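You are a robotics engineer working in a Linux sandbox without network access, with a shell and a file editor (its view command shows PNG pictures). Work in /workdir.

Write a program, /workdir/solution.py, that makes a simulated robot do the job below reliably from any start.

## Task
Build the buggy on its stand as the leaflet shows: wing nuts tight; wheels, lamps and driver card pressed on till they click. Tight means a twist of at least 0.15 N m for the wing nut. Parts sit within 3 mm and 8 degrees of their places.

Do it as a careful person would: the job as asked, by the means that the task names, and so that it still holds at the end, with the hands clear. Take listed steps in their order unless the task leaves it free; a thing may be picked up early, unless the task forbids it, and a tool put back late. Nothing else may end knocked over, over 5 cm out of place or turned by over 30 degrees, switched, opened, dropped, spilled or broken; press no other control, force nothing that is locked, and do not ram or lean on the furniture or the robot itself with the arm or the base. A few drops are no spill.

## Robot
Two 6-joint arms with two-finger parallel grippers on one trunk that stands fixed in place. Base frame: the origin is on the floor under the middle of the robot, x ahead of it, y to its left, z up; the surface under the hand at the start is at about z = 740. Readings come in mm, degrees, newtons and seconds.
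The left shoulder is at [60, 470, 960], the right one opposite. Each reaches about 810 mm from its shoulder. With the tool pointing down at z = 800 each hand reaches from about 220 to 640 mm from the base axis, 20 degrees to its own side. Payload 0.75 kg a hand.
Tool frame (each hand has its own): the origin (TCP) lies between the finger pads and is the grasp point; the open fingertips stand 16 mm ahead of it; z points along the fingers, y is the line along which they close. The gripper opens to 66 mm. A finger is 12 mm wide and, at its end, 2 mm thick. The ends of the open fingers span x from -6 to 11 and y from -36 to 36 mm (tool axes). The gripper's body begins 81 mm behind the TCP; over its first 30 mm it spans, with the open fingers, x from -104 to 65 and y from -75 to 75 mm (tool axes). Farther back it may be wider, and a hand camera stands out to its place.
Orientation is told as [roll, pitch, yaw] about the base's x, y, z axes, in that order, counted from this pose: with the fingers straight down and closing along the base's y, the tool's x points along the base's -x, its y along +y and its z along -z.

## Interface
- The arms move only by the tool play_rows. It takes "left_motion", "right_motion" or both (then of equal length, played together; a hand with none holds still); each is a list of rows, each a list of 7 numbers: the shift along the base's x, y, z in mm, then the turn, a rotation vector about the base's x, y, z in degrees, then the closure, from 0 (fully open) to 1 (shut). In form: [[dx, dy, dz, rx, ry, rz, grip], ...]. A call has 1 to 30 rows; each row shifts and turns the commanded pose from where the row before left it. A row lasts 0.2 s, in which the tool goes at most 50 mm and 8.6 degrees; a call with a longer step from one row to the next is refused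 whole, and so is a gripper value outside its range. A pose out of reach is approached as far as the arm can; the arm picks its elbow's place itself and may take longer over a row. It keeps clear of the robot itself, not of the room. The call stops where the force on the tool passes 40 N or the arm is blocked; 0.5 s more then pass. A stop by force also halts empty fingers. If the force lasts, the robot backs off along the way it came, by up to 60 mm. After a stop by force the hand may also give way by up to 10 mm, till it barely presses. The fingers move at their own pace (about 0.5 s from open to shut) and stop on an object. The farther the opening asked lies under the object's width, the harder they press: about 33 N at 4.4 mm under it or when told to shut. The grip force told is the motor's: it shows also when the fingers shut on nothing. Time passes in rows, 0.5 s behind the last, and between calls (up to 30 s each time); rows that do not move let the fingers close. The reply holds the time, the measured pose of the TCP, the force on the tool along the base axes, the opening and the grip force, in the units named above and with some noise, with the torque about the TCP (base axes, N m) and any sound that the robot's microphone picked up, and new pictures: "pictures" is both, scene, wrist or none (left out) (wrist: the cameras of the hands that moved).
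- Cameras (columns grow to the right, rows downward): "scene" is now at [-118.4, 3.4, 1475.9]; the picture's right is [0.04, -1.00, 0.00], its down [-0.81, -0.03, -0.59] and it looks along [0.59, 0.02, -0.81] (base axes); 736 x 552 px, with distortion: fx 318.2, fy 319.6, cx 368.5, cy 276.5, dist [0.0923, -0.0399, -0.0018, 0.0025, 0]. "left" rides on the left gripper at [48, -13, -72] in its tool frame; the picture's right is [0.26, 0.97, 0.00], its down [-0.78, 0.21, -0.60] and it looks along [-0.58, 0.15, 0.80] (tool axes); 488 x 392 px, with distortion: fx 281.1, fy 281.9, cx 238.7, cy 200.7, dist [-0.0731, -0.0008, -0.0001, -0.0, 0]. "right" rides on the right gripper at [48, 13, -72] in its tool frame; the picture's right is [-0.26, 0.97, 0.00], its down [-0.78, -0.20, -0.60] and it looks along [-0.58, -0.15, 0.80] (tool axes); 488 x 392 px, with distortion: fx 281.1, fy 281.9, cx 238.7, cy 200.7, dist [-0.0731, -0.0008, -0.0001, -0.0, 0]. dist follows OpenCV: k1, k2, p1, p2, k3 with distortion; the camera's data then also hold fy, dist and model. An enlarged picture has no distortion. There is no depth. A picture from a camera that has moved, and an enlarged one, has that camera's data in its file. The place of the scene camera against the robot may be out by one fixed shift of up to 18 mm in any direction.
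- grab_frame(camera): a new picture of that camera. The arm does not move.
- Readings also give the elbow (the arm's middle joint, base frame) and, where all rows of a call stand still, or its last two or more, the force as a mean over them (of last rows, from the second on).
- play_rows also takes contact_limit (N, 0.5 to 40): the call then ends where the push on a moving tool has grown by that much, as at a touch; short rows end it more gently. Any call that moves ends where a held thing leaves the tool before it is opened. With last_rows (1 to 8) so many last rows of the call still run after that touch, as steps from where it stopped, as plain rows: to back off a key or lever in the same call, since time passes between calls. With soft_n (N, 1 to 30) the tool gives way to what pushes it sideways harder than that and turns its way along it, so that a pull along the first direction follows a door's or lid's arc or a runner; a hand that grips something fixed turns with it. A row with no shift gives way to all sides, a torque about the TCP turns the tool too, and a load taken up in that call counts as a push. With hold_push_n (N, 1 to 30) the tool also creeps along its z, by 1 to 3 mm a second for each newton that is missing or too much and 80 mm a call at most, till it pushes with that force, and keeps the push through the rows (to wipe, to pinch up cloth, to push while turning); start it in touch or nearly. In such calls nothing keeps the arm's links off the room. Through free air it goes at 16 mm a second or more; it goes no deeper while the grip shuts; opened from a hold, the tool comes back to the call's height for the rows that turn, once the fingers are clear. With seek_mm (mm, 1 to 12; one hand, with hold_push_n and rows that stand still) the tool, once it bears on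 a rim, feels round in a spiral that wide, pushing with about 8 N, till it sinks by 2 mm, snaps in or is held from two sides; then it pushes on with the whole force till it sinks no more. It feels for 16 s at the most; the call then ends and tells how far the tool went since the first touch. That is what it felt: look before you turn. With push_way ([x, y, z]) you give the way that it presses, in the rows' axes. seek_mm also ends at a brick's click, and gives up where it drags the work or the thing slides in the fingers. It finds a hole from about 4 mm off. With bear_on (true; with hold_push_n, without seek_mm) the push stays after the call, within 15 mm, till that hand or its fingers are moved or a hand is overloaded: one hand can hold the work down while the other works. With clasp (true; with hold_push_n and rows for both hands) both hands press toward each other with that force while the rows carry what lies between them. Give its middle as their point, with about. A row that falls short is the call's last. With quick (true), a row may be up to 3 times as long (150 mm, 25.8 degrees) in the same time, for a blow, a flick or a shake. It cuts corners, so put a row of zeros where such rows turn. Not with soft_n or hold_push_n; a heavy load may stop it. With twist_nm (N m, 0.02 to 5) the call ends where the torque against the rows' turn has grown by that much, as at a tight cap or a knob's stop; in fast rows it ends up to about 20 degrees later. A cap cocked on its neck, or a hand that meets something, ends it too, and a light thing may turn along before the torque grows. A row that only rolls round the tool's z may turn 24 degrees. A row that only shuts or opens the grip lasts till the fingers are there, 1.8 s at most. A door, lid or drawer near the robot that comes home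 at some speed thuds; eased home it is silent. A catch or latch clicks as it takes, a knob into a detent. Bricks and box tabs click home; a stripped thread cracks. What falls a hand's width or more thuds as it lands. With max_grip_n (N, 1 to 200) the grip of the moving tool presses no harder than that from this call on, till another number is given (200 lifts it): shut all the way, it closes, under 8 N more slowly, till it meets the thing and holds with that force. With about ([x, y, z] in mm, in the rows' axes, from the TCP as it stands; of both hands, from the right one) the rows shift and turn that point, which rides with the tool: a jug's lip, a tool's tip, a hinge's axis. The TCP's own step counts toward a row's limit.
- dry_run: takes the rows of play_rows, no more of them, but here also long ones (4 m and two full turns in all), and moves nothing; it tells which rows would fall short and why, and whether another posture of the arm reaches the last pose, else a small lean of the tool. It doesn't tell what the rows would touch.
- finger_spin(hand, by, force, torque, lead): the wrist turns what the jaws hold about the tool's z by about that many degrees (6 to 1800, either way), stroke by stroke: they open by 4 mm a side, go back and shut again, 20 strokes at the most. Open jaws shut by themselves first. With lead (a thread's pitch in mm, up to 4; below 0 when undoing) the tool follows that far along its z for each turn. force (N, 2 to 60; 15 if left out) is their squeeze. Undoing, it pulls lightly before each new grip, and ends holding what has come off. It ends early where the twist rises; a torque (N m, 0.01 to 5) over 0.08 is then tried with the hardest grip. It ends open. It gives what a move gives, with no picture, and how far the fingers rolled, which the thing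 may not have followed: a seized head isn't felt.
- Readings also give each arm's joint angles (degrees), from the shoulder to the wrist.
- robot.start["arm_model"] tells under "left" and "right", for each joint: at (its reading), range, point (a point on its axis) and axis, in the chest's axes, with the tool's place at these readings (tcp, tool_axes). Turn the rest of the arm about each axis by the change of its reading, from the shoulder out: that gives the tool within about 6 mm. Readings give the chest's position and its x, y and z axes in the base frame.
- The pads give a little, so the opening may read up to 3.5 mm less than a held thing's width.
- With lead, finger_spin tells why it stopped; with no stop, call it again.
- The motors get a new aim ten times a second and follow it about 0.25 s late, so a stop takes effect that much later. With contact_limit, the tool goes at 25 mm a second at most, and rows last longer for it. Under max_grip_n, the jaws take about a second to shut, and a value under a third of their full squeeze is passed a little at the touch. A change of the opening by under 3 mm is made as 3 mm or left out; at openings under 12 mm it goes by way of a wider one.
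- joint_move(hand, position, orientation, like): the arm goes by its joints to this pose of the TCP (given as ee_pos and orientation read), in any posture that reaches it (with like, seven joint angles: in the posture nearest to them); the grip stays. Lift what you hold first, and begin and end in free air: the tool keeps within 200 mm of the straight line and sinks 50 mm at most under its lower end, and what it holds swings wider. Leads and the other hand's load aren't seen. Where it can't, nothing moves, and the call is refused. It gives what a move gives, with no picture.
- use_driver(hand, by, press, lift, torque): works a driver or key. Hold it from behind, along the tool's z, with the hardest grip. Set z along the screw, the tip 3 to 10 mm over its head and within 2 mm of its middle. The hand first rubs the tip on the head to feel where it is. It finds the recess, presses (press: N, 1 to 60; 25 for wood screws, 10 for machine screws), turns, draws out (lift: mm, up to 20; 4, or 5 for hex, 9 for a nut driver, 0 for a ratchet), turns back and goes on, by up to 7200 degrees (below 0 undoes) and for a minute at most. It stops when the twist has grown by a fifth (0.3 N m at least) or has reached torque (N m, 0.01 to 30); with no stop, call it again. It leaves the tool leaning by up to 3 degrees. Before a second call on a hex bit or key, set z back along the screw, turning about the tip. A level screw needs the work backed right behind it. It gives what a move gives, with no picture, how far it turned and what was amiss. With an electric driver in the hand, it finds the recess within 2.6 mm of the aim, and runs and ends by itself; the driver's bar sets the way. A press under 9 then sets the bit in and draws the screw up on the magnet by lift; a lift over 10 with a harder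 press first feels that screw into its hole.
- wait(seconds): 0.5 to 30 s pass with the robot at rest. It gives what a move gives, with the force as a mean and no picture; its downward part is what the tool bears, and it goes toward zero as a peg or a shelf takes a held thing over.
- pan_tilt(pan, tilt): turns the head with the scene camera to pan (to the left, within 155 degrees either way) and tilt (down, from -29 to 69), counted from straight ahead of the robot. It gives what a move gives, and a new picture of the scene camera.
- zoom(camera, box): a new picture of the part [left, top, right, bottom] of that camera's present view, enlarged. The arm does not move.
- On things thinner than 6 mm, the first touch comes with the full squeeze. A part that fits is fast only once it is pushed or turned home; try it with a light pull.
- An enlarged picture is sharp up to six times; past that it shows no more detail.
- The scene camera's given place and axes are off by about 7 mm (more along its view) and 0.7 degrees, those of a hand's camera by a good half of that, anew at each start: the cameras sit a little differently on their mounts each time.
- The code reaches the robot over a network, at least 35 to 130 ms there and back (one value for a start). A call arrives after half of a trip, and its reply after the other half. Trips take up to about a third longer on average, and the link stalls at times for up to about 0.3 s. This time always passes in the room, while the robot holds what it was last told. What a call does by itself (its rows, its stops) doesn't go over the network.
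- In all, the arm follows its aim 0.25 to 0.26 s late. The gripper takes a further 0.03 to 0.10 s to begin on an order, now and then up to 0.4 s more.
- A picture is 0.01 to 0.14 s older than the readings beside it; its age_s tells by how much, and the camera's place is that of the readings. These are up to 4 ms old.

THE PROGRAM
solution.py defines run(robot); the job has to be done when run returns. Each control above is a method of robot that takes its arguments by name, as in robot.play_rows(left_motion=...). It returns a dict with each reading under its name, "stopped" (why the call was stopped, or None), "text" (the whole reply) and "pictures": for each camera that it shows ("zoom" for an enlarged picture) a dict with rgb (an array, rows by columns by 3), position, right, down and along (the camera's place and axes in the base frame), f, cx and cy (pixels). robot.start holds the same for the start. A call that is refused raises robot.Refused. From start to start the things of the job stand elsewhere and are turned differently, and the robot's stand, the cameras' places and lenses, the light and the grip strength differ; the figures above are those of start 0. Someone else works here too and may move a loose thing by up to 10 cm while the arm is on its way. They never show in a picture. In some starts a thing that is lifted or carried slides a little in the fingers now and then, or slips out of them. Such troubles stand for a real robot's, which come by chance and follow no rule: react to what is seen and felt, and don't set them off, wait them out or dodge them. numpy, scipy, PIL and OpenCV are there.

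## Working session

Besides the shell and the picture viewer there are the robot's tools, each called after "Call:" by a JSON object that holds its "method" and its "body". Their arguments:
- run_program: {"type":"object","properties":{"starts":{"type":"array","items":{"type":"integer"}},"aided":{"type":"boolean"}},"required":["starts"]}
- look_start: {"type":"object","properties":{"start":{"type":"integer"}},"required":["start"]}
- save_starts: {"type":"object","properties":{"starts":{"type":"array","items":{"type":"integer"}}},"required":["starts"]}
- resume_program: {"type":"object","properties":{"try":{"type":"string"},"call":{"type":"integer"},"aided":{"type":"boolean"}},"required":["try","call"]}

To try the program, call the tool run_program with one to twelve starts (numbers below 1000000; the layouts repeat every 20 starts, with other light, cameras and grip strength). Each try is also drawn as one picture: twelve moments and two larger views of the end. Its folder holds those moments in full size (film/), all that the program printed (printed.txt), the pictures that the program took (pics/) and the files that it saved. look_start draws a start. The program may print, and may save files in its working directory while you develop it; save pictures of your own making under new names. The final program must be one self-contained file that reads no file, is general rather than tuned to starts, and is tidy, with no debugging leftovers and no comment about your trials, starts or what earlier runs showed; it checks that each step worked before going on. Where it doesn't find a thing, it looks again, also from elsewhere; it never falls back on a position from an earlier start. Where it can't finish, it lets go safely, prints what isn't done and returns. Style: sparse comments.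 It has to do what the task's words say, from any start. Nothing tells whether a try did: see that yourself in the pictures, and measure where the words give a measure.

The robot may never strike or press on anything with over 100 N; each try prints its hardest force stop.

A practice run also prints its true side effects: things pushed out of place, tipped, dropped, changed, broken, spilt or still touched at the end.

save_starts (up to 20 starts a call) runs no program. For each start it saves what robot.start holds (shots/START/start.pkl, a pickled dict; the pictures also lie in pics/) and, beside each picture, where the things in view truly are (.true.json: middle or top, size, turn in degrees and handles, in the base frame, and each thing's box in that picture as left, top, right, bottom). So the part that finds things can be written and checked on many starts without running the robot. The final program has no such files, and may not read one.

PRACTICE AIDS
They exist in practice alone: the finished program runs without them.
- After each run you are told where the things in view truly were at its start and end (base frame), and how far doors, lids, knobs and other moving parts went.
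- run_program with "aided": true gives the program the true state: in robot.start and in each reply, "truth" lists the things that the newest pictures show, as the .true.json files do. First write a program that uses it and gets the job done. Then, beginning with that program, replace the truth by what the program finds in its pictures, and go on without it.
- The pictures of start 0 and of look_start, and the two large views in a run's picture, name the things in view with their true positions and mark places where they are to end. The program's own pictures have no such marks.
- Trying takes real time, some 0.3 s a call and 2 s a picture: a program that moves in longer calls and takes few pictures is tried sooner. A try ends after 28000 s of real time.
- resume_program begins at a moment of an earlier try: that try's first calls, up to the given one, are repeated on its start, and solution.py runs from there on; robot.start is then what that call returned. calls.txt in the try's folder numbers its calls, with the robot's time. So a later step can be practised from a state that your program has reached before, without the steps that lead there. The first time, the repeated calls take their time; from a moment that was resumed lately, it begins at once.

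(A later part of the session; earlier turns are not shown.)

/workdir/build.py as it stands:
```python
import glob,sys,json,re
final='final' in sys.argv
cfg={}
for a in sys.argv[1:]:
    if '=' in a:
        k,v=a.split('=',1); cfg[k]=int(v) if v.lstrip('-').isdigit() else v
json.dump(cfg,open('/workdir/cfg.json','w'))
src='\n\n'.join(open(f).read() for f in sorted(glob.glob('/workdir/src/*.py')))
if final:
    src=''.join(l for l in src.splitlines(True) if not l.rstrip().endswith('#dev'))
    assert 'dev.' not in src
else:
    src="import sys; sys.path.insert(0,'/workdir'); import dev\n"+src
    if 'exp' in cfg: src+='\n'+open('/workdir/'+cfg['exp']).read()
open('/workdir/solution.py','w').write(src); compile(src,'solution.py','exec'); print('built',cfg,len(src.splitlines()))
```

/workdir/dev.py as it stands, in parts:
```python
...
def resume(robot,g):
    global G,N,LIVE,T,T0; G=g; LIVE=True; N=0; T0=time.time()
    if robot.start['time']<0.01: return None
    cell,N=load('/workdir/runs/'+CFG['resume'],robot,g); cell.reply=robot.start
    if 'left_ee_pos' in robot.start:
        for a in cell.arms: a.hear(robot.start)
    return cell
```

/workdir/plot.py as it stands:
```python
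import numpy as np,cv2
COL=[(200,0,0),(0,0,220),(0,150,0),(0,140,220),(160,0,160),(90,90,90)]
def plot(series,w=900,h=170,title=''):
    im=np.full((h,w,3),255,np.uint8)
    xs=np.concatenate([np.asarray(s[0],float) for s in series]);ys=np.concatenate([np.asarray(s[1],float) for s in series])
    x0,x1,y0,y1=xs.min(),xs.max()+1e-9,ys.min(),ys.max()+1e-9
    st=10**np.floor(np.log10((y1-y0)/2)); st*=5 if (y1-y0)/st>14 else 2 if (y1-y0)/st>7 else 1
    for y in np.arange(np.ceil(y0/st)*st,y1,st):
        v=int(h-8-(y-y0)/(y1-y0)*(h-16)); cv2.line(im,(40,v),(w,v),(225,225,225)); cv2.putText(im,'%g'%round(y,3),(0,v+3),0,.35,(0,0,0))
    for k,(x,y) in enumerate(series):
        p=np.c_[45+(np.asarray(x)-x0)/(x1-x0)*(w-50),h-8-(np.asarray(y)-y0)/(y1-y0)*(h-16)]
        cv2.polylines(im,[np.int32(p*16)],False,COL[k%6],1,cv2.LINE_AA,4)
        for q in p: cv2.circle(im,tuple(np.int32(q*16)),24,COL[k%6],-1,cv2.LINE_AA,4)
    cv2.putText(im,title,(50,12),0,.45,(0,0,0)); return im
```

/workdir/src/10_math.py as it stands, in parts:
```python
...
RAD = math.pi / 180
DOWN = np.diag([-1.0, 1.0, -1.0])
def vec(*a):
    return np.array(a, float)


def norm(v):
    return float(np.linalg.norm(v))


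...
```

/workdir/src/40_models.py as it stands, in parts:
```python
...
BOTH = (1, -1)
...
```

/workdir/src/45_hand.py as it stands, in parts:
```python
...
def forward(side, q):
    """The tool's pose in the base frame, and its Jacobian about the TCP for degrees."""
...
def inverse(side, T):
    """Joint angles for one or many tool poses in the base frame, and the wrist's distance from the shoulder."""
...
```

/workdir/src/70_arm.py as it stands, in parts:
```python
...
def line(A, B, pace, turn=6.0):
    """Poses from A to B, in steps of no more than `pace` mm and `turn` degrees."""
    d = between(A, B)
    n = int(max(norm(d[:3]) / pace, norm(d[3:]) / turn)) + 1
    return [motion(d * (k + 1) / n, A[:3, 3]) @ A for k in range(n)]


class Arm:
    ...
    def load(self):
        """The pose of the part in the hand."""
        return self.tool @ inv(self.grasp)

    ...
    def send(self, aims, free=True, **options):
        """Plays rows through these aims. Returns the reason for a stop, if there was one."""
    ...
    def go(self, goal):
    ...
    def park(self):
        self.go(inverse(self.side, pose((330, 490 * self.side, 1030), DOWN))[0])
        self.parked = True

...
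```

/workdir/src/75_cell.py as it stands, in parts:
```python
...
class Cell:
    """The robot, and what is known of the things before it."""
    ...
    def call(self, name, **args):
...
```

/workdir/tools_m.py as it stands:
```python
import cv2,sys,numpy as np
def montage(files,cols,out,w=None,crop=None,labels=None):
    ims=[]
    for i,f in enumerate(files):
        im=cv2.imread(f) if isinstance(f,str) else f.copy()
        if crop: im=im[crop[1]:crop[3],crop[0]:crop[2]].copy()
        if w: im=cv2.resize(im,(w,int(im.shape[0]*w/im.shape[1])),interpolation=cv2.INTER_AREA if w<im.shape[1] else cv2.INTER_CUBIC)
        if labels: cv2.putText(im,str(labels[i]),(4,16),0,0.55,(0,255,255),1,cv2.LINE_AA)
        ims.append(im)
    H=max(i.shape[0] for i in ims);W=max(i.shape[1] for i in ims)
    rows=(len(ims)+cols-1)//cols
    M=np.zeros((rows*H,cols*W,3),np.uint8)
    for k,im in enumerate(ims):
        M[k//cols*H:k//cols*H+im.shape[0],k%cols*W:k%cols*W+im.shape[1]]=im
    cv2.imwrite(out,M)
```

```bash
cd /workdir && cut -c1-150 runs/015_start0/log.txt | head -120
```

```text
0 0s mount left [-1.5 0.5 -2.2 0.2 -0.5 0.3] 0.88
0 0s mount right [7.7 4.7 -6.8 -0.1 -0.8 0.2] 0.95
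4 8s key right joints allow a turn about the tool's z of [180.0, -170.0]
9 26s key left_mean force [3.28, -0.54, -0.14]
9 26s key right_mean force [-8.26, -12.23, -2.04]
10 26s look right [-29.7 -17.4 11.1 -3.9 -1.0 5.7] [15.1 13.2 15.2 2.1 1.8 2.1] 0.16 395.13 8
12 29s look right [-0.7 -9.7 -5.9 -6.3 -4.8 6.8] [14.6 13.7 15.0 1.8 2.0 2.1] 0.69 385.38 1
13 29s look right [-0.6 0.2 -0.5 -0.0 0.0 -0.0] [0.6 0.6 0.5 0.1 0.1 0.1] 0.73 381.32 1
16 38s look left [8.3 -7.5 17.5 -3.4 3.0 2.6] [11.6 10.1 13.7 1.9 1.9 2.0] 0.62 428.18 1
17 38s look left [0.1 -0.3 0.1 -0.0 0.0 0.0] [0.7 0.6 0.5 0.1 0.2 0.1] 0.64 440.95 1
17 38s CHECKPOINT start real 51
17 38s leg rear left motor left 0.70 True lean 22.50 open 34.70 [0.0 0.0 1.0]
20 46s look left [6.3 2.4 -2.8 -0.8 2.4 -0.4] [5.9 5.0 2.7 1.0 1.2 0.5] 0.80 290.75 1
20 46s part motor [0.4 -0.5 -0.1 -0.0 0.0 -0.1] 0.72 147.81
22 48s look left [-0.1 -0.1 -0.0 -0.0 0.0 -0.0] [0.7 0.6 0.5 0.2 0.2 0.1] 0.83 325.85 1
22 48s part motor [-0.0 -0.0 -0.1 -0.1 0.0 -0.1] 0.77 180.04
27 54s pinch off [0.3 1.1 -0.1 -0.2 0.2 -0.4]
28 55s width 17.80 18.70
30 56s look left [-0.1 0.2 0.4 -0.0 0.0 0.0] [0.5 0.5 0.4 0.1 0.1 0.1] 0.80 262.22 1
30 56s load [0.4 0.2 0.3 -1.0 0.3 -0.6] 0.82 180.36
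32 59s look left [-3.1 -1.1 -2.9 0.0 0.3 -0.2] [2.3 0.8 1.5 0.2 0.3 0.2] 0.77 254.91 1
32 59s load [-0.0 0.0 0.0 -0.3 0.3 -0.1] 0.69 172.97
32 59s chassis [0.1 0.0 -0.0 0.0 -0.0 -0.0] 0.74 257.26
32 59s    seen aside [-9.2 -2.4 0.0 -9.1 -1.6 0.0] out [18.8 19.3] turn [0.1 0.6 -0.8] F [-10.2 8.7 1.9]
34 61s look left [0.1 0.0 -0.7 0.0 -0.0 0.0] [0.4 0.4 0.3 0.1 0.1 0.1] 0.64 272.55 1
34 61s load [0.0 -0.1 -0.1 -0.5 -0.2 -0.0] 0.71 181.38
34 61s chassis [0.1 0.0 0.1 0.0 -0.1 0.0] 0.56 297.58
34 61s    seen aside [3.5 1.7 0.0 3.5 1.5 0.0] out [2.2 2.1] turn [-0.8 -0.1 0.2] F [0.3 -1.3 2.8]
35 62s    nudge aside [2.3 3.8 0.0 2.3 2.9 0.0] out [-0.2 -0.2] turn [-0.5 0.0 0.9] F [-7.1 9.7 3.8]
36 63s    nudge aside [-1.0 -0.9 0.0 -1.0 -1.7 0.0] out [0.6 0.9] turn [0.2 0.2 0.8] F [-8.9 10.5 1.9]
37 64s    nudge aside [-0.7 -1.7 0.0 -0.7 -2.4 0.0] out [1.4 1.6] turn [-0.0 0.2 0.7] F [-10.0 9.9 1.2]
38 65s    nudge aside [1.1 0.6 0.0 1.1 -0.1 0.0] out [1.8 2.2] turn [0.1 0.4 0.7] F [-8.7 8.4 -0.4]
39 66s    nudge aside [0.5 1.1 0.0 0.5 0.2 0.0] out [1.6 2.1] turn [0.2 0.5 0.9] F [-7.6 9.4 0.6]
40 67s    nudge aside [-0.7 -0.6 0.0 -0.7 -1.5 0.0] out [1.5 2.0] turn [0.1 0.6 0.9] F [-4.9 6.7 1.0]
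41 68s    nudge aside [2.5 -1.8 0.0 2.5 -2.5 0.0] out [2.5 2.4] turn [-0.6 -0.0 0.7] F [1.0 -1.1 2.5]
42 68s look left [0.3 -0.1 0.4 -0.0 -0.1 -0.0] [0.4 0.4 0.3 0.1 0.1 0.1] 0.77 232.70 1
42 68s load [-0.0 0.1 0.1 -0.1 0.7 -0.4] 0.67 176.83
42 68s chassis [0.1 0.0 0.0 0.0 -0.1 0.0] 0.72 242.17
42 68s    seen aside [3.1 -1.9 0.0 3.1 -2.9 0.0] out [3.3 2.6] turn [-0.9 -0.8 1.0] F [1.0 -1.1 2.5]
44 70s look left [-0.3 -0.1 0.0 0.0 0.1 -0.1] [0.3 0.3 0.2 0.1 0.1 0.1] 0.72 249.61 1
44 70s load [-0.0 -0.0 -0.0 -0.1 -0.2 0.1] 0.65 179.81
44 70s chassis [0.1 0.0 0.0 0.0 -0.1 0.0] 0.68 262.72
44 70s    seen aside [-0.1 -0.1 0.0 -0.1 0.0 0.0] out [-0.0 0.2] turn [0.1 0.2 -0.1] F [-1.0 0.0 3.2]
45 71s    nudge aside [-1.0 0.3 0.0 -1.0 0.2 0.0] out [-5.1 -4.7] turn [0.2 0.4 0.0] F [-2.8 3.0 3.6]
46 71s look left [0.2 -0.4 0.1 0.1 -0.1 -0.0] [0.3 0.2 0.2 0.1 0.1 0.1] 0.68 252.60 1
46 71s load [0.0 -0.0 0.0 -0.1 -0.1 0.1] 0.62 180.71
46 71s chassis [-0.1 0.3 0.1 0.1 0.0 0.2] 0.67 257.84
46 71s    seen aside [-0.4 -0.4 0.0 -0.4 -0.1 0.0] out [-5.1 -4.7] turn [0.2 0.4 -0.2] F [-2.8 3.0 3.6]
48 72s look left [-0.5 -0.3 0.3 0.0 -0.0 -0.0] [0.3 0.3 0.2 0.1 0.1 0.1] 0.67 238.97 1
48 72s load [-0.0 0.0 0.1 0.0 0.2 -0.1] 0.61 181.00
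48 72s chassis [0.0 0.4 0.1 0.1 -0.1 0.2] 0.66 258.69
48 72s    seen aside [0.5 -0.9 0.0 0.5 -0.9 0.0] out [-5.3 -5.6] turn [-0.0 -0.3 0.0] F [2.0 -1.6 4.8]
51 75s look left [-0.0 -0.2 0.3 0.0 0.0 -0.0] [0.4 0.4 0.3 0.1 0.1 0.1] 0.71 317.19 1
51 75s PLACED rear left motor [0.3 -0.4 0.2 0.6 -0.0 -0.0] 0.71
51 75s CHECKPOINT rear left motor real 117
51 75s leg rear right motor right 6.89 True lean 37.50 open 20.40 [0.0 0.0 1.0]
55 89s look right [2.8 9.6 6.6 -2.2 -1.3 -0.9] [4.3 3.7 2.6 0.9 0.9 0.7] 0.81 331.02 1
55 89s part motor [0.3 0.5 -0.1 0.0 0.0 0.0] 0.81 126.32
57 91s look right [0.4 0.5 0.0 -0.1 -0.0 0.1] [0.6 0.6 0.6 0.1 0.2 0.1] 0.82 322.40 1
57 91s part motor [0.1 -0.1 -0.1 -0.0 0.1 -0.1] 0.80 192.36
62 96s pinch off [1.6 -0.7 1.4 0.4 -0.1 -0.3]
63 97s width 15.50 15.40
65 98s look right [-0.5 -0.1 -0.6 -0.1 0.1 -0.1] [0.6 0.6 0.5 0.2 0.2 0.1] 0.83 294.86 1
65 98s load [0.9 -0.2 0.2 1.0 0.2 -1.3] 0.83 216.66
67 102s look right [-2.3 0.3 0.2 0.0 -0.3 -0.2] [1.6 1.0 1.5 0.2 0.3 0.2] 0.70 215.40 1
67 102s load [-0.1 -0.2 0.6 -0.7 0.4 -0.0] 0.74 207.89
67 102s chassis [0.2 0.4 0.1 0.0 -0.0 0.3] 0.69 199.17
67 102s    seen aside [-1.3 0.7 0.0 -1.3 1.5 0.0] out [26.9 25.9] turn [-0.3 -1.1 -0.8] F [-2.8 -4.2 3.1]
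69 104s look right [0.3 0.3 -0.2 -0.0 0.0 -0.1] [0.4 0.3 0.3 0.1 0.1 0.1] 0.67 193.65 1
69 104s load [-0.1 -0.0 0.4 -0.6 1.1 -0.1] 0.83 204.90
69 104s chassis [0.2 0.2 0.0 0.0 -0.1 0.2] 0.68 203.38
69 104s    seen aside [1.0 -3.7 0.0 1.0 -3.2 0.0] out [-0.3 -1.2] turn [-1.4 -0.9 -0.5] F [-9.4 -11.0 5.7]
71 105s look right [-0.3 -0.1 -0.5 -0.0 0.1 -0.0] [0.3 0.3 0.3 0.1 0.1 0.1] 0.65 210.64 1
71 105s load [-0.0 -0.1 0.0 -0.0 0.1 0.1] 0.75 208.79
71 105s chassis [0.3 0.3 -0.0 0.0 -0.1 0.2] 0.64 217.64
71 105s    seen aside [0.8 -2.1 0.0 0.8 -2.0 0.0] out [-0.1 -0.3] turn [-0.3 -0.2 -0.0] F [6.1 10.9 -3.6]
72 106s    nudge aside [1.3 -0.2 0.0 1.3 0.0 0.0] out [2.8 2.6] turn [0.2 -0.2 -0.3] F [-9.3 -16.5 3.6]
73 107s    nudge aside [0.3 0.2 0.0 0.3 0.6 0.0] out [2.3 2.2] turn [0.2 -0.1 -0.4] F [-4.0 -7.6 0.9]
74 108s    nudge aside [-0.4 -1.0 0.0 -0.4 -0.5 0.0] out [1.6 1.7] turn [-0.1 0.1 -0.5] F [-7.1 -10.1 -0.4]
75 109s    nudge aside [-0.7 -0.7 0.0 -0.7 -0.2 0.0] out [0.8 0.9] turn [0.0 0.1 -0.4] F [5.1 6.9 -2.3]
76 110s    nudge aside [-0.4 0.1 0.0 -0.4 0.3 0.0] out [1.0 1.0] turn [0.2 0.0 -0.2] F [7.0 8.0 -2.0]
77 111s    nudge aside [1.0 2.2 0.0 1.0 2.0 0.0] out [-0.7 -1.2] turn [0.4 -0.5 0.2] F [6.8 10.4 1.2]
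78 111s look right [-0.1 -0.2 0.1 0.0 -0.1 -0.0] [0.3 0.3 0.3 0.1 0.1 0.1] 0.63 190.38 1
78 111s load [0.0 0.1 -0.0 0.2 0.0 0.1] 0.65 205.22
78 111s chassis [0.3 0.2 0.0 0.0 -0.0 0.2] 0.65 190.56
78 111s    seen aside [1.1 2.1 0.0 1.1 1.9 0.0] out [-0.5 -1.1] turn [0.7 -0.7 0.3] F [6.8 10.4 1.2]
80 112s look right [0.2 0.5 0.2 0.0 -0.0 -0.1] [0.3 0.3 0.3 0.1 0.1 0.1] 0.68 201.26 1
80 112s load [0.0 0.0 -0.1 -0.0 0.1 -0.0] 0.69 209.20
80 112s chassis [0.2 0.2 0.0 0.1 -0.1 0.2] 0.65 193.22
80 112s    seen aside [1.6 2.0 0.0 1.6 2.0 0.0] out [7.4 7.1] turn [0.4 -0.3 0.0] F [-6.7 -7.9 1.7]
81 114s    nudge aside [-0.1 -0.6 0.0 -0.1 -0.4 0.0] out [-2.0 -2.5] turn [0.3 -0.5 -0.3] F [11.7 14.9 -2.7]
82 114s    nudge aside [-0.8 -2.3 0.0 -0.8 -1.5 0.0] out [-0.6 -0.8] turn [0.2 -0.2 -0.8] F [-7.1 -10.1 -0.1]
83 115s    nudge aside [1.3 0.1 0.0 1.3 1.0 0.0] out [7.2 6.7] turn [0.5 -0.5 -0.9] F [-9.6 -15.4 0.6]
84 116s    nudge aside [0.1 1.3 0.0 0.1 1.6 0.0] out [2.8 2.4] turn [0.6 -0.4 -0.3] F [6.7 10.7 -1.5]
85 117s    nudge aside [-0.3 -0.1 0.0 -0.3 0.3 0.0] out [1.9 1.7] turn [0.3 -0.2 -0.4] F [-5.7 -7.1 -1.0]
86 118s    nudge aside [0.3 2.3 0.0 0.3 2.4 0.0] out [2.7 2.3] turn [0.7 -0.4 -0.1] F [-5.2 -6.3 2.4]
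87 118s look right [0.3 0.9 -0.3 -0.1 -0.0 0.1] [0.4 0.4 0.4 0.1 0.1 0.1] 0.68 188.43 1
87 118s load [-0.0 -0.0 0.0 -0.0 0.1 0.0] 0.68 203.60
87 118s chassis [-0.2 -0.3 -0.0 -0.0 -0.0 -0.2] 0.65 181.28
87 118s    seen aside [1.1 3.8 0.0 1.1 3.3 0.0] out [2.5 2.0] turn [0.6 -0.6 0.5] F [-5.2 -6.3 2.4]
89 120s look right [-0.1 0.2 0.2 0.1 -0.0 -0.1] [0.3 0.3 0.2 0.1 0.1 0.1] 0.65 199.89 1
89 120s load [-0.0 -0.0 0.0 -0.1 0.0 0.0] 0.66 209.49
89 120s chassis [-0.2 -0.3 -0.1 -0.0 -0.1 -0.2] 0.61 200.18
89 120s    seen aside [-0.5 1.0 0.0 -0.5 1.1 0.0] out [4.0 4.1] turn [0.1 0.1 -0.1] F [-1.3 -2.3 1.8]
90 121s    nudge aside [0.0 0.5 0.0 0.0 1.0 0.0] out [4.3 4.4] turn [0.3 0.0 -0.5] F [-5.0 -6.5 2.8]
91 122s    nudge aside [-0.5 0.0 0.0 -0.5 0.5 0.0] out [2.0 2.1] turn [0.2 0.1 -0.5] F [-10.7 -14.0 3.3]
92 123s    nudge aside [-0.2 0.3 0.0 -0.2 0.8 0.0] out [0.4 0.5] turn [0.3 0.0 -0.5] F [-7.2 -10.5 3.4]
93 124s    nudge aside [-0.3 0.0 0.0 -0.3 0.6 0.0] out [0.4 0.5] turn [0.2 0.1 -0.6] F [-11.2 -15.4 3.0]
94 125s    nudge aside [-0.4 -0.4 0.0 -0.4 0.3 0.0] out [0.4 0.4] turn [0.2 0.1 -0.7] F [-8.1 -11.6 1.7]
95 126s    nudge aside [0.4 1.5 0.0 0.4 2.0 0.0] out [-0.0 -0.1] turn [0.4 -0.1 -0.6] F [-9.0 -11.6 4.4]
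96 126s look right [0.2 -0.1 -0.2 -0.1 -0.0 0.1] [0.3 0.3 0.2 0.1 0.1 0.1] 0.68 190.77 1
96 126s load [-0.0 0.0 0.1 0.1 0.0 0.0] 0.65 205.98
96 126s chassis [-0.2 -0.4 -0.0 -0.0 -0.0 -0.3] 0.63 187.64
96 126s    seen aside [0.7 1.3 0.0 0.7 1.8 0.0] out [-0.4 -0.6] turn [0.4 -0.2 -0.4] F [-9.0 -11.6 4.4]
98 127s look right [-0.1 0.1 -0.3 -0.0 0.0 0.1] [0.3 0.2 0.2 0.1 0.1 0.1] 0.67 189.20 1
98 127s load [-0.0 -0.0 -0.0 0.1 0.1 0.2] 0.65 210.70
98 127s chassis [-0.2 -0.4 0.0 -0.0 -0.0 -0.3] 0.64 192.96
98 127s    seen aside [-0.9 1.3 0.0 -0.9 1.0 0.0] out [-0.3 -0.3] turn [0.3 -0.0 0.2] F [3.7 5.0 2.0]
99 128s    nudge aside [0.1 -1.3 0.0 0.1 -0.6 0.0] out [1.3 1.5] turn [-0.1 0.2 -0.8] F [-10.3 -15.9 1.9]
100 129s    nudge aside [0.0 -0.6 0.0 0.0 -0.0 0.0] out [2.3 2.4] turn [-0.1 0.2 -0.6] F [-11.8 -15.8 1.4]
```

```bash
cd /workdir && export OMP_NUM_THREADS=1 && cat >> lib.py <<'EOF'
def moves(run):
    out=[]
    with open(glob.glob('/workdir/runs/'+run+'*')[0]+'/moves.pkl','rb') as f:
        while True:
            try: m=pickle.load(f)
            except EOFError: return out
            m['qa']=inverse(m['side'],m['aims'])[0]; J=forward(m['side'],m['after'])[1]
            m['tau']=-(J[:3].T@m['F']/RAD/1000+J[3:].T@m['M']); m['gap']=m['qa'][-1]-m['after']; out.append(m)
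def scatter(series,w=460,h=300,title=''):
    im=np.full((h,w,3),255,np.uint8); from plot import COL
    xs=np.concatenate([s[0] for s in series]);ys=np.concatenate([s[1] for s in series])
    x0,x1,y0,y1=*np.percentile(xs,(.3,99.7)),*np.percentile(ys,(.3,99.7))
    def ticks(a,b):
        st=10**np.floor(np.log10((b-a)/2+1e-9)); st*=5 if (b-a)/st>14 else 2 if (b-a)/st>7 else 1
        return np.arange(np.ceil(a/st)*st,b,st)
    fx=lambda x:35+(x-x0)/(x1-x0+1e-9)*(w-45); fy=lambda y:h-18-(y-y0)/(y1-y0+1e-9)*(h-28)
    for y in ticks(y0,y1): cv2.line(im,(30,int(fy(y))),(w,int(fy(y))),(225,225,225)); cv2.putText(im,'%g'%round(y,3),(0,int(fy(y))+3),0,.33,(0,0,0))
    for x in ticks(x0,x1): cv2.line(im,(int(fx(x)),0),(int(fx(x)),h-14),(225,225,225)); cv2.putText(im,'%g'%round(x,3),(int(fx(x))-8,h-3),0,.33,(0,0,0))
    for k,(x,y) in enumerate(series):
        for a,b in zip(x,y): cv2.circle(im,(int(fx(a)*16),int(fy(b)*16)),24,COL[k%6],-1,cv2.LINE_AA,4)
    cv2.putText(im,title,(40,14),0,.5,(0,0,0)); return im
EOF
cat > t28.py <<'EOF'
from lib import *
M=[m for m in moves('015')]
ims=[]
for j in range(6):
    ims.append(scatter([(np.array([m['gap'][j] for m in M if m['side']==s]),np.array([m['tau'][j] for m in M if m['side']==s])) for s in BOTH],title='tau vs gap j%d'%j,w=600,h=380))
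montage(ims,3,'tmp/a.png')
EOF
python t28.py
```

```text
(no output)
```

View /workdir/tmp/a.png

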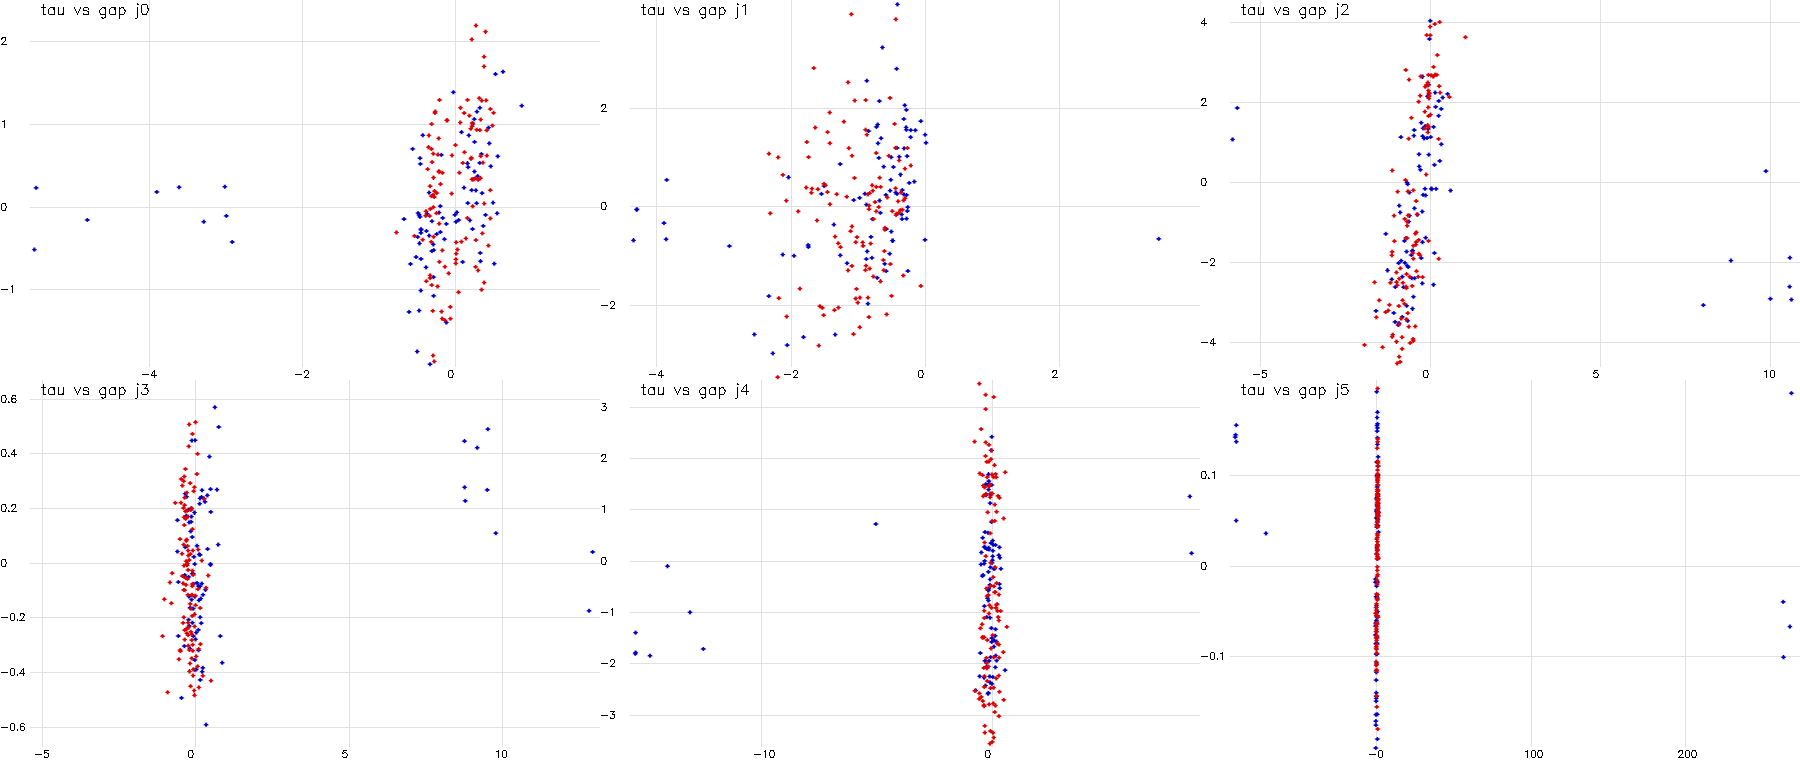

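```bash
cd /workdir && export OMP_NUM_THREADS=1 && cat > t29.py <<'EOF'
from lib import *
from plot import plot
run=sys.argv[1]; cols=[]
for a,b in zip(sys.argv[2::2],sys.argv[3::2]):
    M=[m for m in moves(run) if int(a)<=m['n']<=int(b)]
    n=np.arange(len(M)); qa=np.array([m['qa'][-1] for m in M]); q=np.array([m['after'] for m in M]); lead=np.array([m['lead'] for m in M]); band=np.array([m['band'] for m in M]); q0=np.array([m['before'] for m in M])
    pred=np.clip(q0,qa-lead-band,qa-lead+band); med=np.median(q,0)
    cols.append(np.vstack([plot([(n,qa[:,j]-med[j]-np.median(lead[:,j])),(n,q[:,j]-med[j]),(n,pred[:,j]-med[j])],w=950,h=165,title='j%d lead %.2f band %.2f'%(j,np.median(lead[:,j]),np.median(band[:,j]))) for j in range(6)]))
cv2.imwrite('tmp/a.png',np.hstack(cols))
EOF
grep -n "CHECKP\|leg\|STOP" runs/015_start0/log.txt | cut -d: -f2 | cut -c1-110; python t29.py 015 33 47 68 112
```

```text
17 38s CHECKPOINT start real 51
17 38s leg rear left motor left 0.70 True lean 22.50 open 34.70 [0.0 0.0 1.0]
51 75s CHECKPOINT rear left motor real 117
51 75s leg rear right motor right 6.89 True lean 37.50 open 20.40 [0.0 0.0 1.0]
121 147s CHECKPOINT rear right motor real 242
121 147s leg front left motor left 1.10 True lean 14.97 open 34.70 [0.0 0.0 1.0]
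164 196s CHECKPOINT front left motor real 319
164 196s leg front right motor right 1.11 True lean 29.96 open 34.70 [0.0 0.0 1.0]
246 274s CHECKPOINT front right motor real 478
246 274s leg rear clamp bar left 1.08 True lean 44.42 open 32.00 [0.0 0.0 1.0]
272 309s CHECKPOINT rear clamp bar real 559
272 309s leg front clamp bar left 0.02 True lean 7.15 open 32.00 [0.0 0.0 1.0]
274 313s leg front clamp bar left 0.03 True lean 7.41 open 32.00 [0.0 0.0 1.0]
277 320s leg front clamp bar left 0.02 True lean 6.96 open 32.00 [0.0 0.0 1.0]
280 328s leg front clamp bar left 0.03 True lean 7.36 open 32.00 [0.0 0.0 1.0]
```

View /workdir/tmp/a.png

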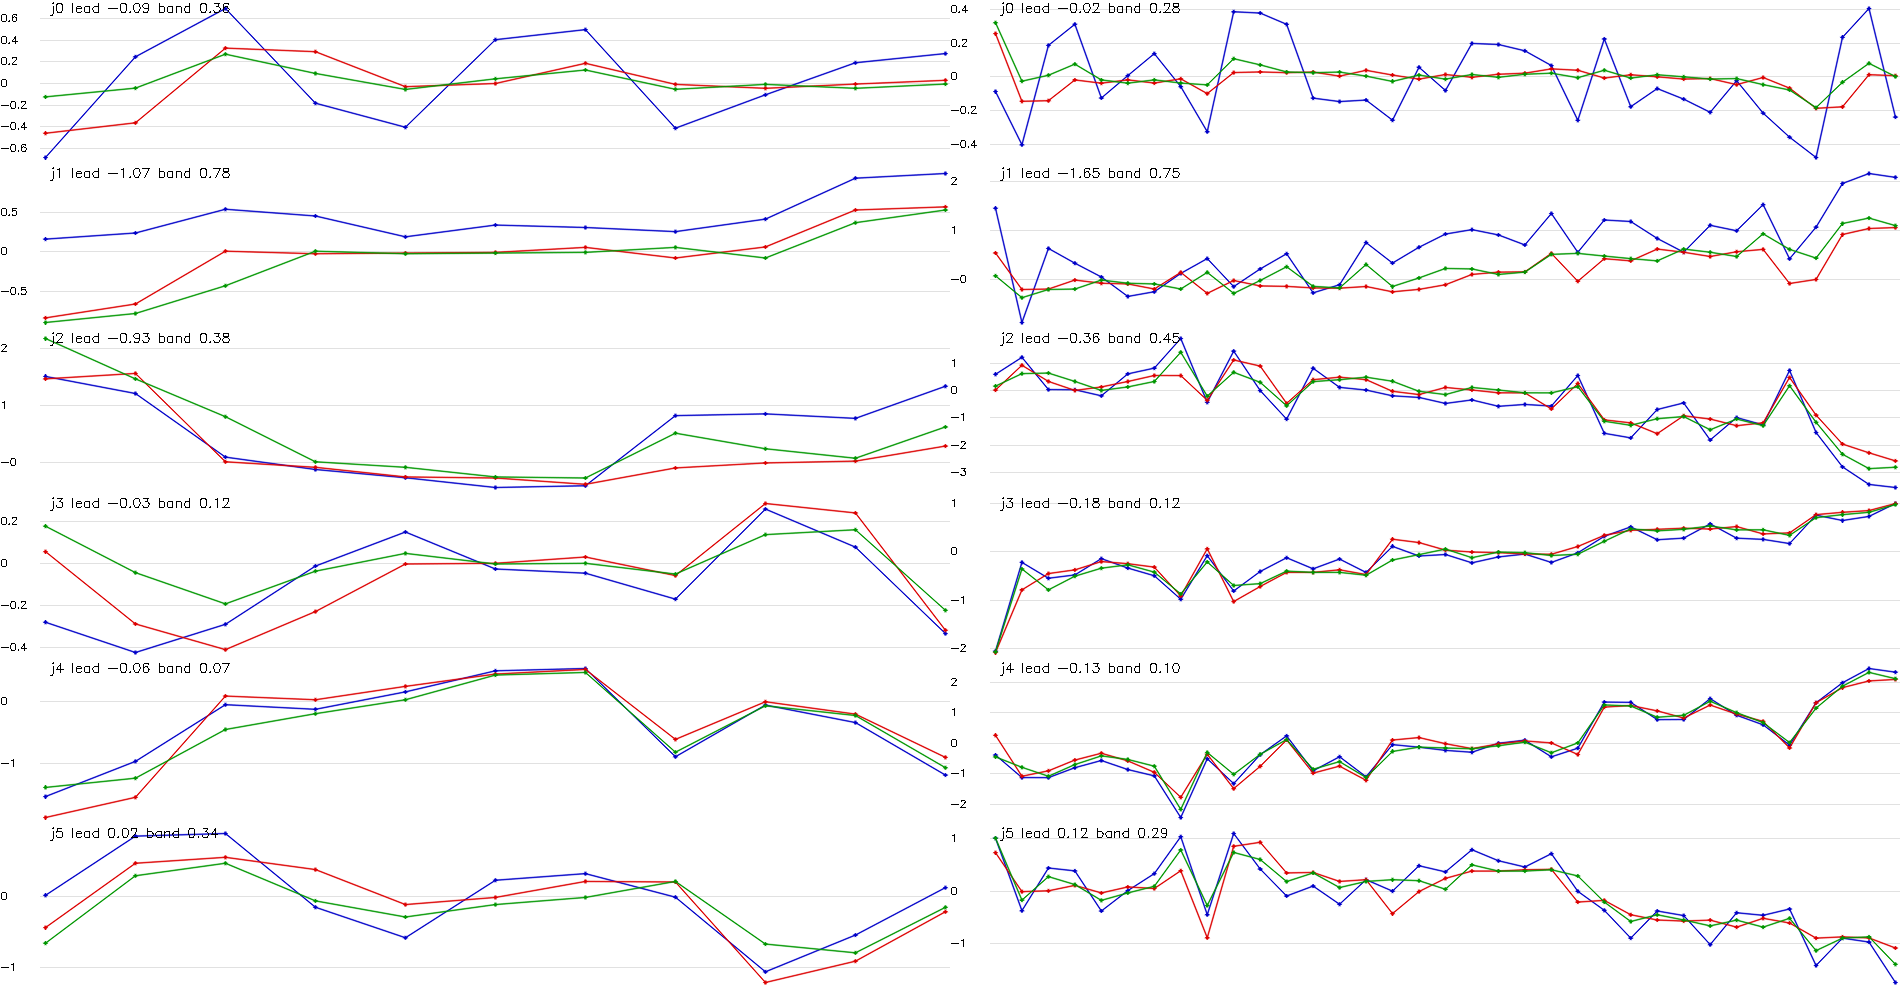

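```bash
cd /workdir && cat > e1.py <<'EOF'
def run(robot):
    dev.resume(robot,globals())
    cell=Cell(robot); arm=cell.arms[0]; cell.arms[1].park(); arm.park()
    q=vec(42,48,50,25,55,30)
    arm.go(q); qa=inverse(1,arm.aim)[0]
    import pickle
    L=[]
    def jm(qa,tag):
        T=forward(1,qa)[0]; b=arm.q; t=cell.reply['time']
        r=cell.call('joint_move',hand='left',position=T[:3,3].tolist(),orientation=Rotation.from_matrix(T[:3,:3]@DOWN).as_euler('xyz',degrees=True).tolist(),like=[*qa[:2].tolist(),0,*qa[2:].tolist()])
        arm.aim=T; L.append((tag,qa.copy(),arm.q,arm.force,arm.moment,r['left_joint angles'],r['time']-t))
    def rw(qa,tag):
        t=cell.reply['time']; arm.send([forward(1,qa)[0]]); L.append((tag,qa.copy(),arm.q,arm.force,arm.moment,cell.reply['left_joint angles'],cell.reply['time']-t))
    for f in (jm,rw):
        jm(qa,'s'); print(cell.reply['text'][-300:])
        for j,st,n in ((4,.1,8),(3,.1,8),(0,.1,10),(1,.2,10),(2,.2,10)):
            for s in (1,-1):
                for k in range(n):
                    qa[j]+=s*st; f(qa,f.__name__)
    pickle.dump(L,open('e.pkl','wb'))
EOF
python build.py exp=e1.py
```

```text
built {'exp': 'e1.py'} 1787
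```

Call:
{"method": "run_program", "body": {"starts": [0]}}

```text
start 0: the program ran to its end; ended at 173 s after 191 calls; force stops 0; side effects: none; picture: runs/016_start0/film.png
truly, at the start (base frame, mm): yellow drive motor middle [405.0, 282.0, 760.0], turned 0.0 degrees; yellow drive motor middle [534.0, 282.0, 760.0], turned -180.0 degrees; yellow drive motor middle [406.0, -182.0, 760.0], turned 0.0 degrees; yellow drive motor middle [535.0, -182.0, 760.0], turned -180.0 degrees; teal clamp bar middle [457.0, 390.0, 760.0], turned -90.0 degrees; teal clamp bar middle [509.0, 390.0, 760.0], turned -90.0 degrees; grey bumper middle [562.0, 460.0, 755.0], turned -123.0 degrees; block battery middle [489.0, -230.0, 773.0], turned 120.0 degrees; flag mast middle [580.0, -303.0, 801.0], turned -90.0 degrees; red wheel middle [363.0, 184.0, 775.0], turned 0.0 degrees; red wheel middle [453.0, 184.0, 775.0], turned -180.0 degrees; red wheel middle [364.0, -84.0, 775.0], turned 0.0 degrees; red wheel middle [454.0, -84.0, 775.0], turned -180.0 degrees; wing nut middle [355.0, 415.0, 755.0], turned 162.0 degrees; amber lamp middle [254.0, -290.0, 747.0], turned 82.0 degrees; wing nut middle [409.0, 351.0, 755.0], turned -34.0 degrees
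truly, at the end (base frame, mm): yellow drive motor middle [405.0, 282.0, 760.0], turned 0.0 degrees; yellow drive motor middle [534.0, 282.0, 760.0], turned -180.0 degrees; yellow drive motor middle [406.0, -182.0, 760.0], turned 0.0 degrees; yellow drive motor middle [535.0, -182.0, 760.0], turned -180.0 degrees; teal clamp bar middle [457.0, 390.0, 760.0], turned -90.0 degrees; teal clamp bar middle [509.0, 390.0, 760.0], turned -90.0 degrees; grey bumper middle [562.0, 460.0, 755.0], turned -123.0 degrees; block battery middle [489.0, -230.0, 773.0], turned 120.0 degrees; flag mast middle [580.0, -303.0, 801.0], turned -90.0 degrees; red wheel middle [363.0, 184.0, 775.0], turned 0.0 degrees; red wheel middle [453.0, 184.0, 775.0], turned -180.0 degrees; red wheel middle [364.0, -84.0, 775.0], turned 0.0 degrees; red wheel middle [454.0, -84.0, 775.0], turned -180.0 degrees; wing nut middle [355.0, 415.0, 755.0], turned 162.0 degrees; amber lamp middle [254.0, -290.0, 747.0], turned 82.0 degrees; wing nut middle [409.0, 351.0, 755.0], turned -34.0 degrees
_moment: [-0.07, 0.08, -0.13]
right_grip_width: 65.9
right_grip_force: 0.1
right_joint angles: [-4.4, -16.6, 0.0, 113.1, 0.0, 83.5, -4.4]
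right_elbow: [32.0, -468.1, 1265.0]
chest position: [-0.0, 0.1, 960.1]
chest axes: [[1.0, 0.0, 0.0], [0.0, 1.0, 0.0], [0.0, 0.0, 1.0]]
head pan, tilt: [2.3, 53.8]
_moment: [-0.03, 0.02, -0.06]
right_grip_width: 65.9
right_grip_force: 0.0
right_joint angles: [-4.7, -17.0, 0.0, 113.5, 0.0, 83.3, -4.6]
right_elbow: [28.9, -467.0, 1264.0]
chest position: [-0.0, 0.1, 960.1]
chest axes: [[1.0, 0.0, 0.0], [0.0, 1.0, 0.0], [0.0, 0.0, 1.0]]
head pan, tilt: [2.3, 53.8]
```

```bash
cd /workdir && export OMP_NUM_THREADS=1 && cat > t30.py <<'EOF'
from lib import *
from plot import plot
L=pickle.load(open('runs/016_start0/e.pkl','rb')); cols=[]
for tag in('jm','rw'):
    M=[l for l in L if l[0]==tag]; n=np.arange(len(M)); qa=np.array([m[1] for m in M]); q=np.array([m[2] for m in M]); F=np.array([m[3] for m in M]); Mo=np.array([m[4] for m in M])
    print(tag,np.mean([m[6] for m in M]))
    ims=[plot([(n,qa[:,j]-qa[-1,j]),(n,q[:,j]-qa[-1,j])],w=950,h=125,title='%s j%d'%(tag,j)) for j in range(6)]
    ims.append(plot([(n,F[:,k]) for k in range(3)],w=950,h=140,title='F')); ims.append(plot([(n,Mo[:,k]) for k in range(3)],w=950,h=120,title='M'))
    cols.append(np.vstack(ims))
cv2.imwrite('tmp/a.png',np.hstack(cols))
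EOF
python t30.py
```

```text
jm 0.8586956521739131
rw 0.8695652173913042
```

View /workdir/tmp/a.png

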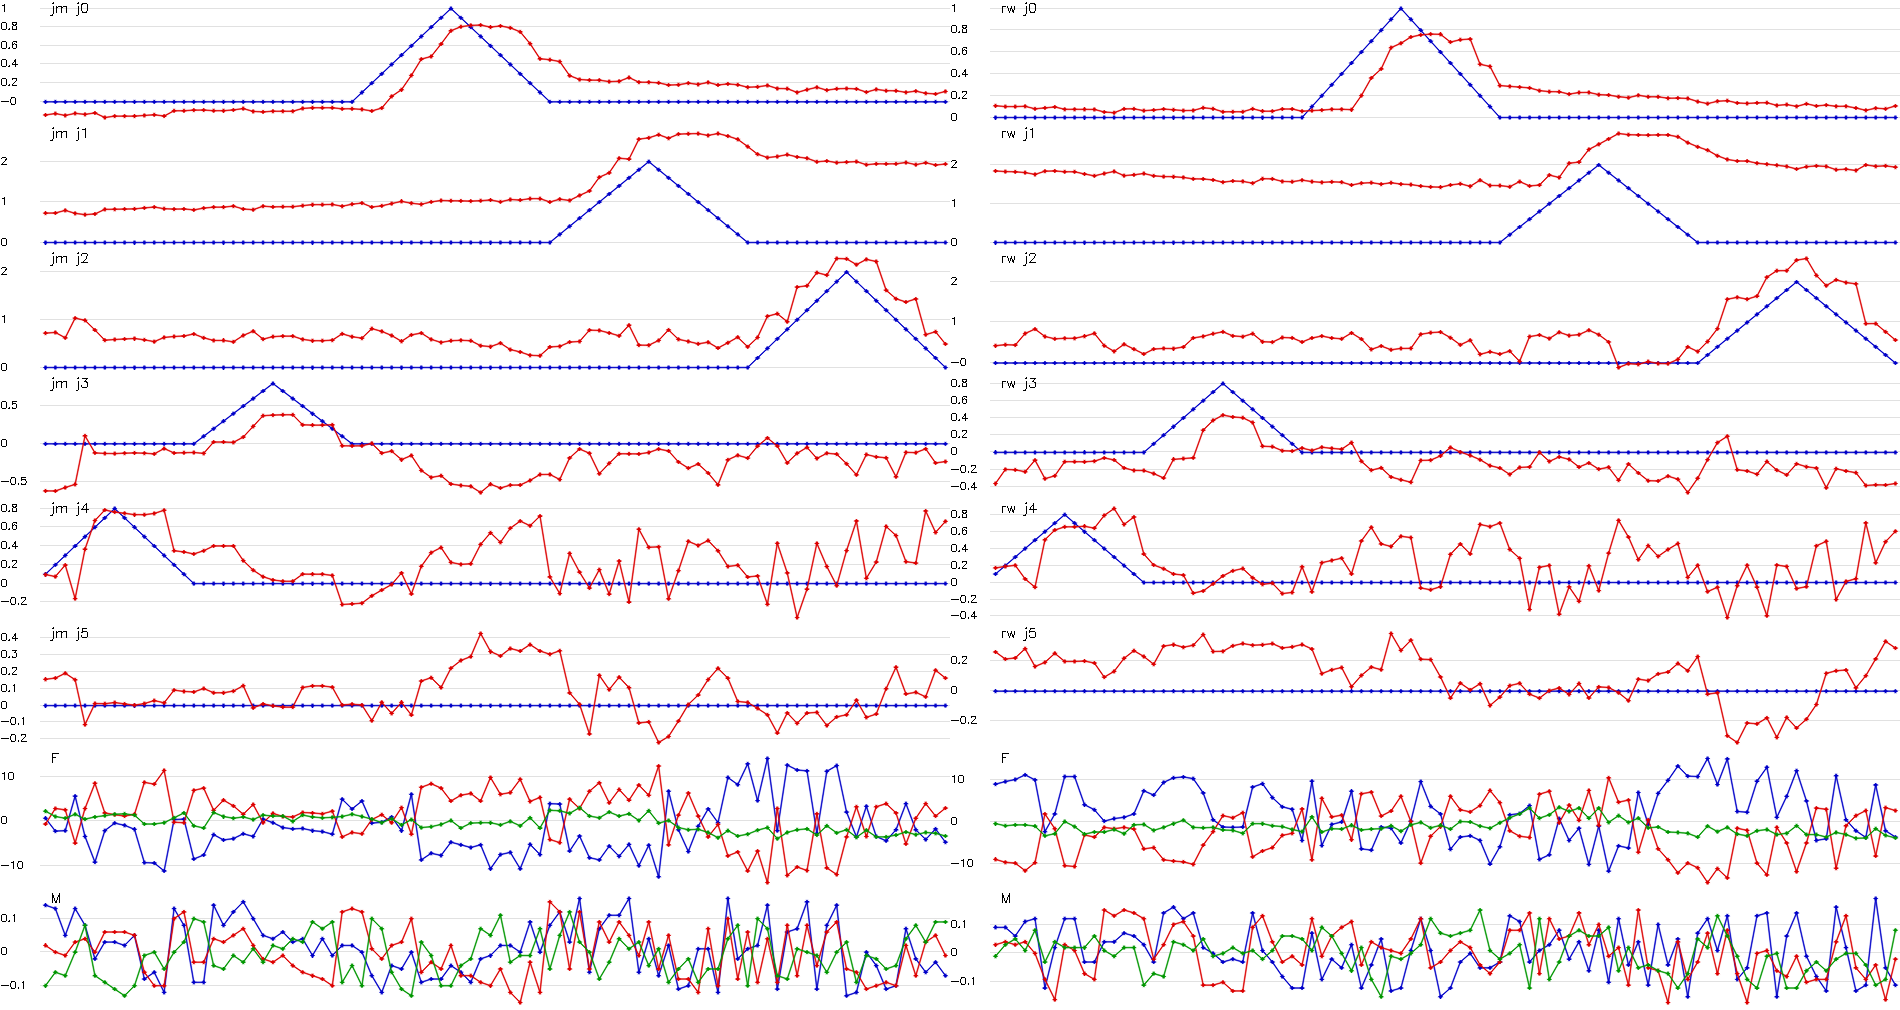

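```bash
cd /workdir && export OMP_NUM_THREADS=1 && cat > t31.py <<'EOF'
from lib import *
from plot import plot
L=pickle.load(open('runs/016_start0/e.pkl','rb')); cols=[]
for tag in('jm','rw'):
    M=[l for l in L if l[0]==tag]; n=np.arange(len(M)); qa=np.array([m[1] for m in M]); q=np.array([m[2] for m in M]); F=np.array([m[3] for m in M])
    E=[];D=[];P=[];TAU=[]
    for a,b,f in zip(qa,q,F):
        T,J=forward(1,a); dw=(b-a)[3:]-vec(-.15,.15,.1); d=np.r_[-np.linalg.solve(J[:3,:3],J[:3,3:]@dw),dw]; E.append(J[3:]@d); D.append(d); P.append(forward(1,b)[0][:3,3]-T[:3,3]); TAU.append(-J[:3,:3].T@f/RAD/1000)
    E,D,P,TAU=map(np.array,(E,D,P,TAU))
    ims=[plot([(n,E[:,k]) for k in range(3)]+[(n,np.linalg.norm(E,axis=1))],w=950,h=220,title='rot err'),plot([(n,P[:,k]) for k in range(3)],w=950,h=200,title='tcp-aim')]
    for j,kp in enumerate((.75,4.6,4)):
        g=(qa+D-q)[:,j]; ims.append(plot([(n,g-g.mean()),(n,TAU[:,j]/kp)],w=950,h=170,title='gap, tau/kp j%d'%j))
    cols.append(np.vstack(ims))
cv2.imwrite('tmp/a.png',np.hstack(cols))
EOF
python t31.py
```

```text
(no output)
```

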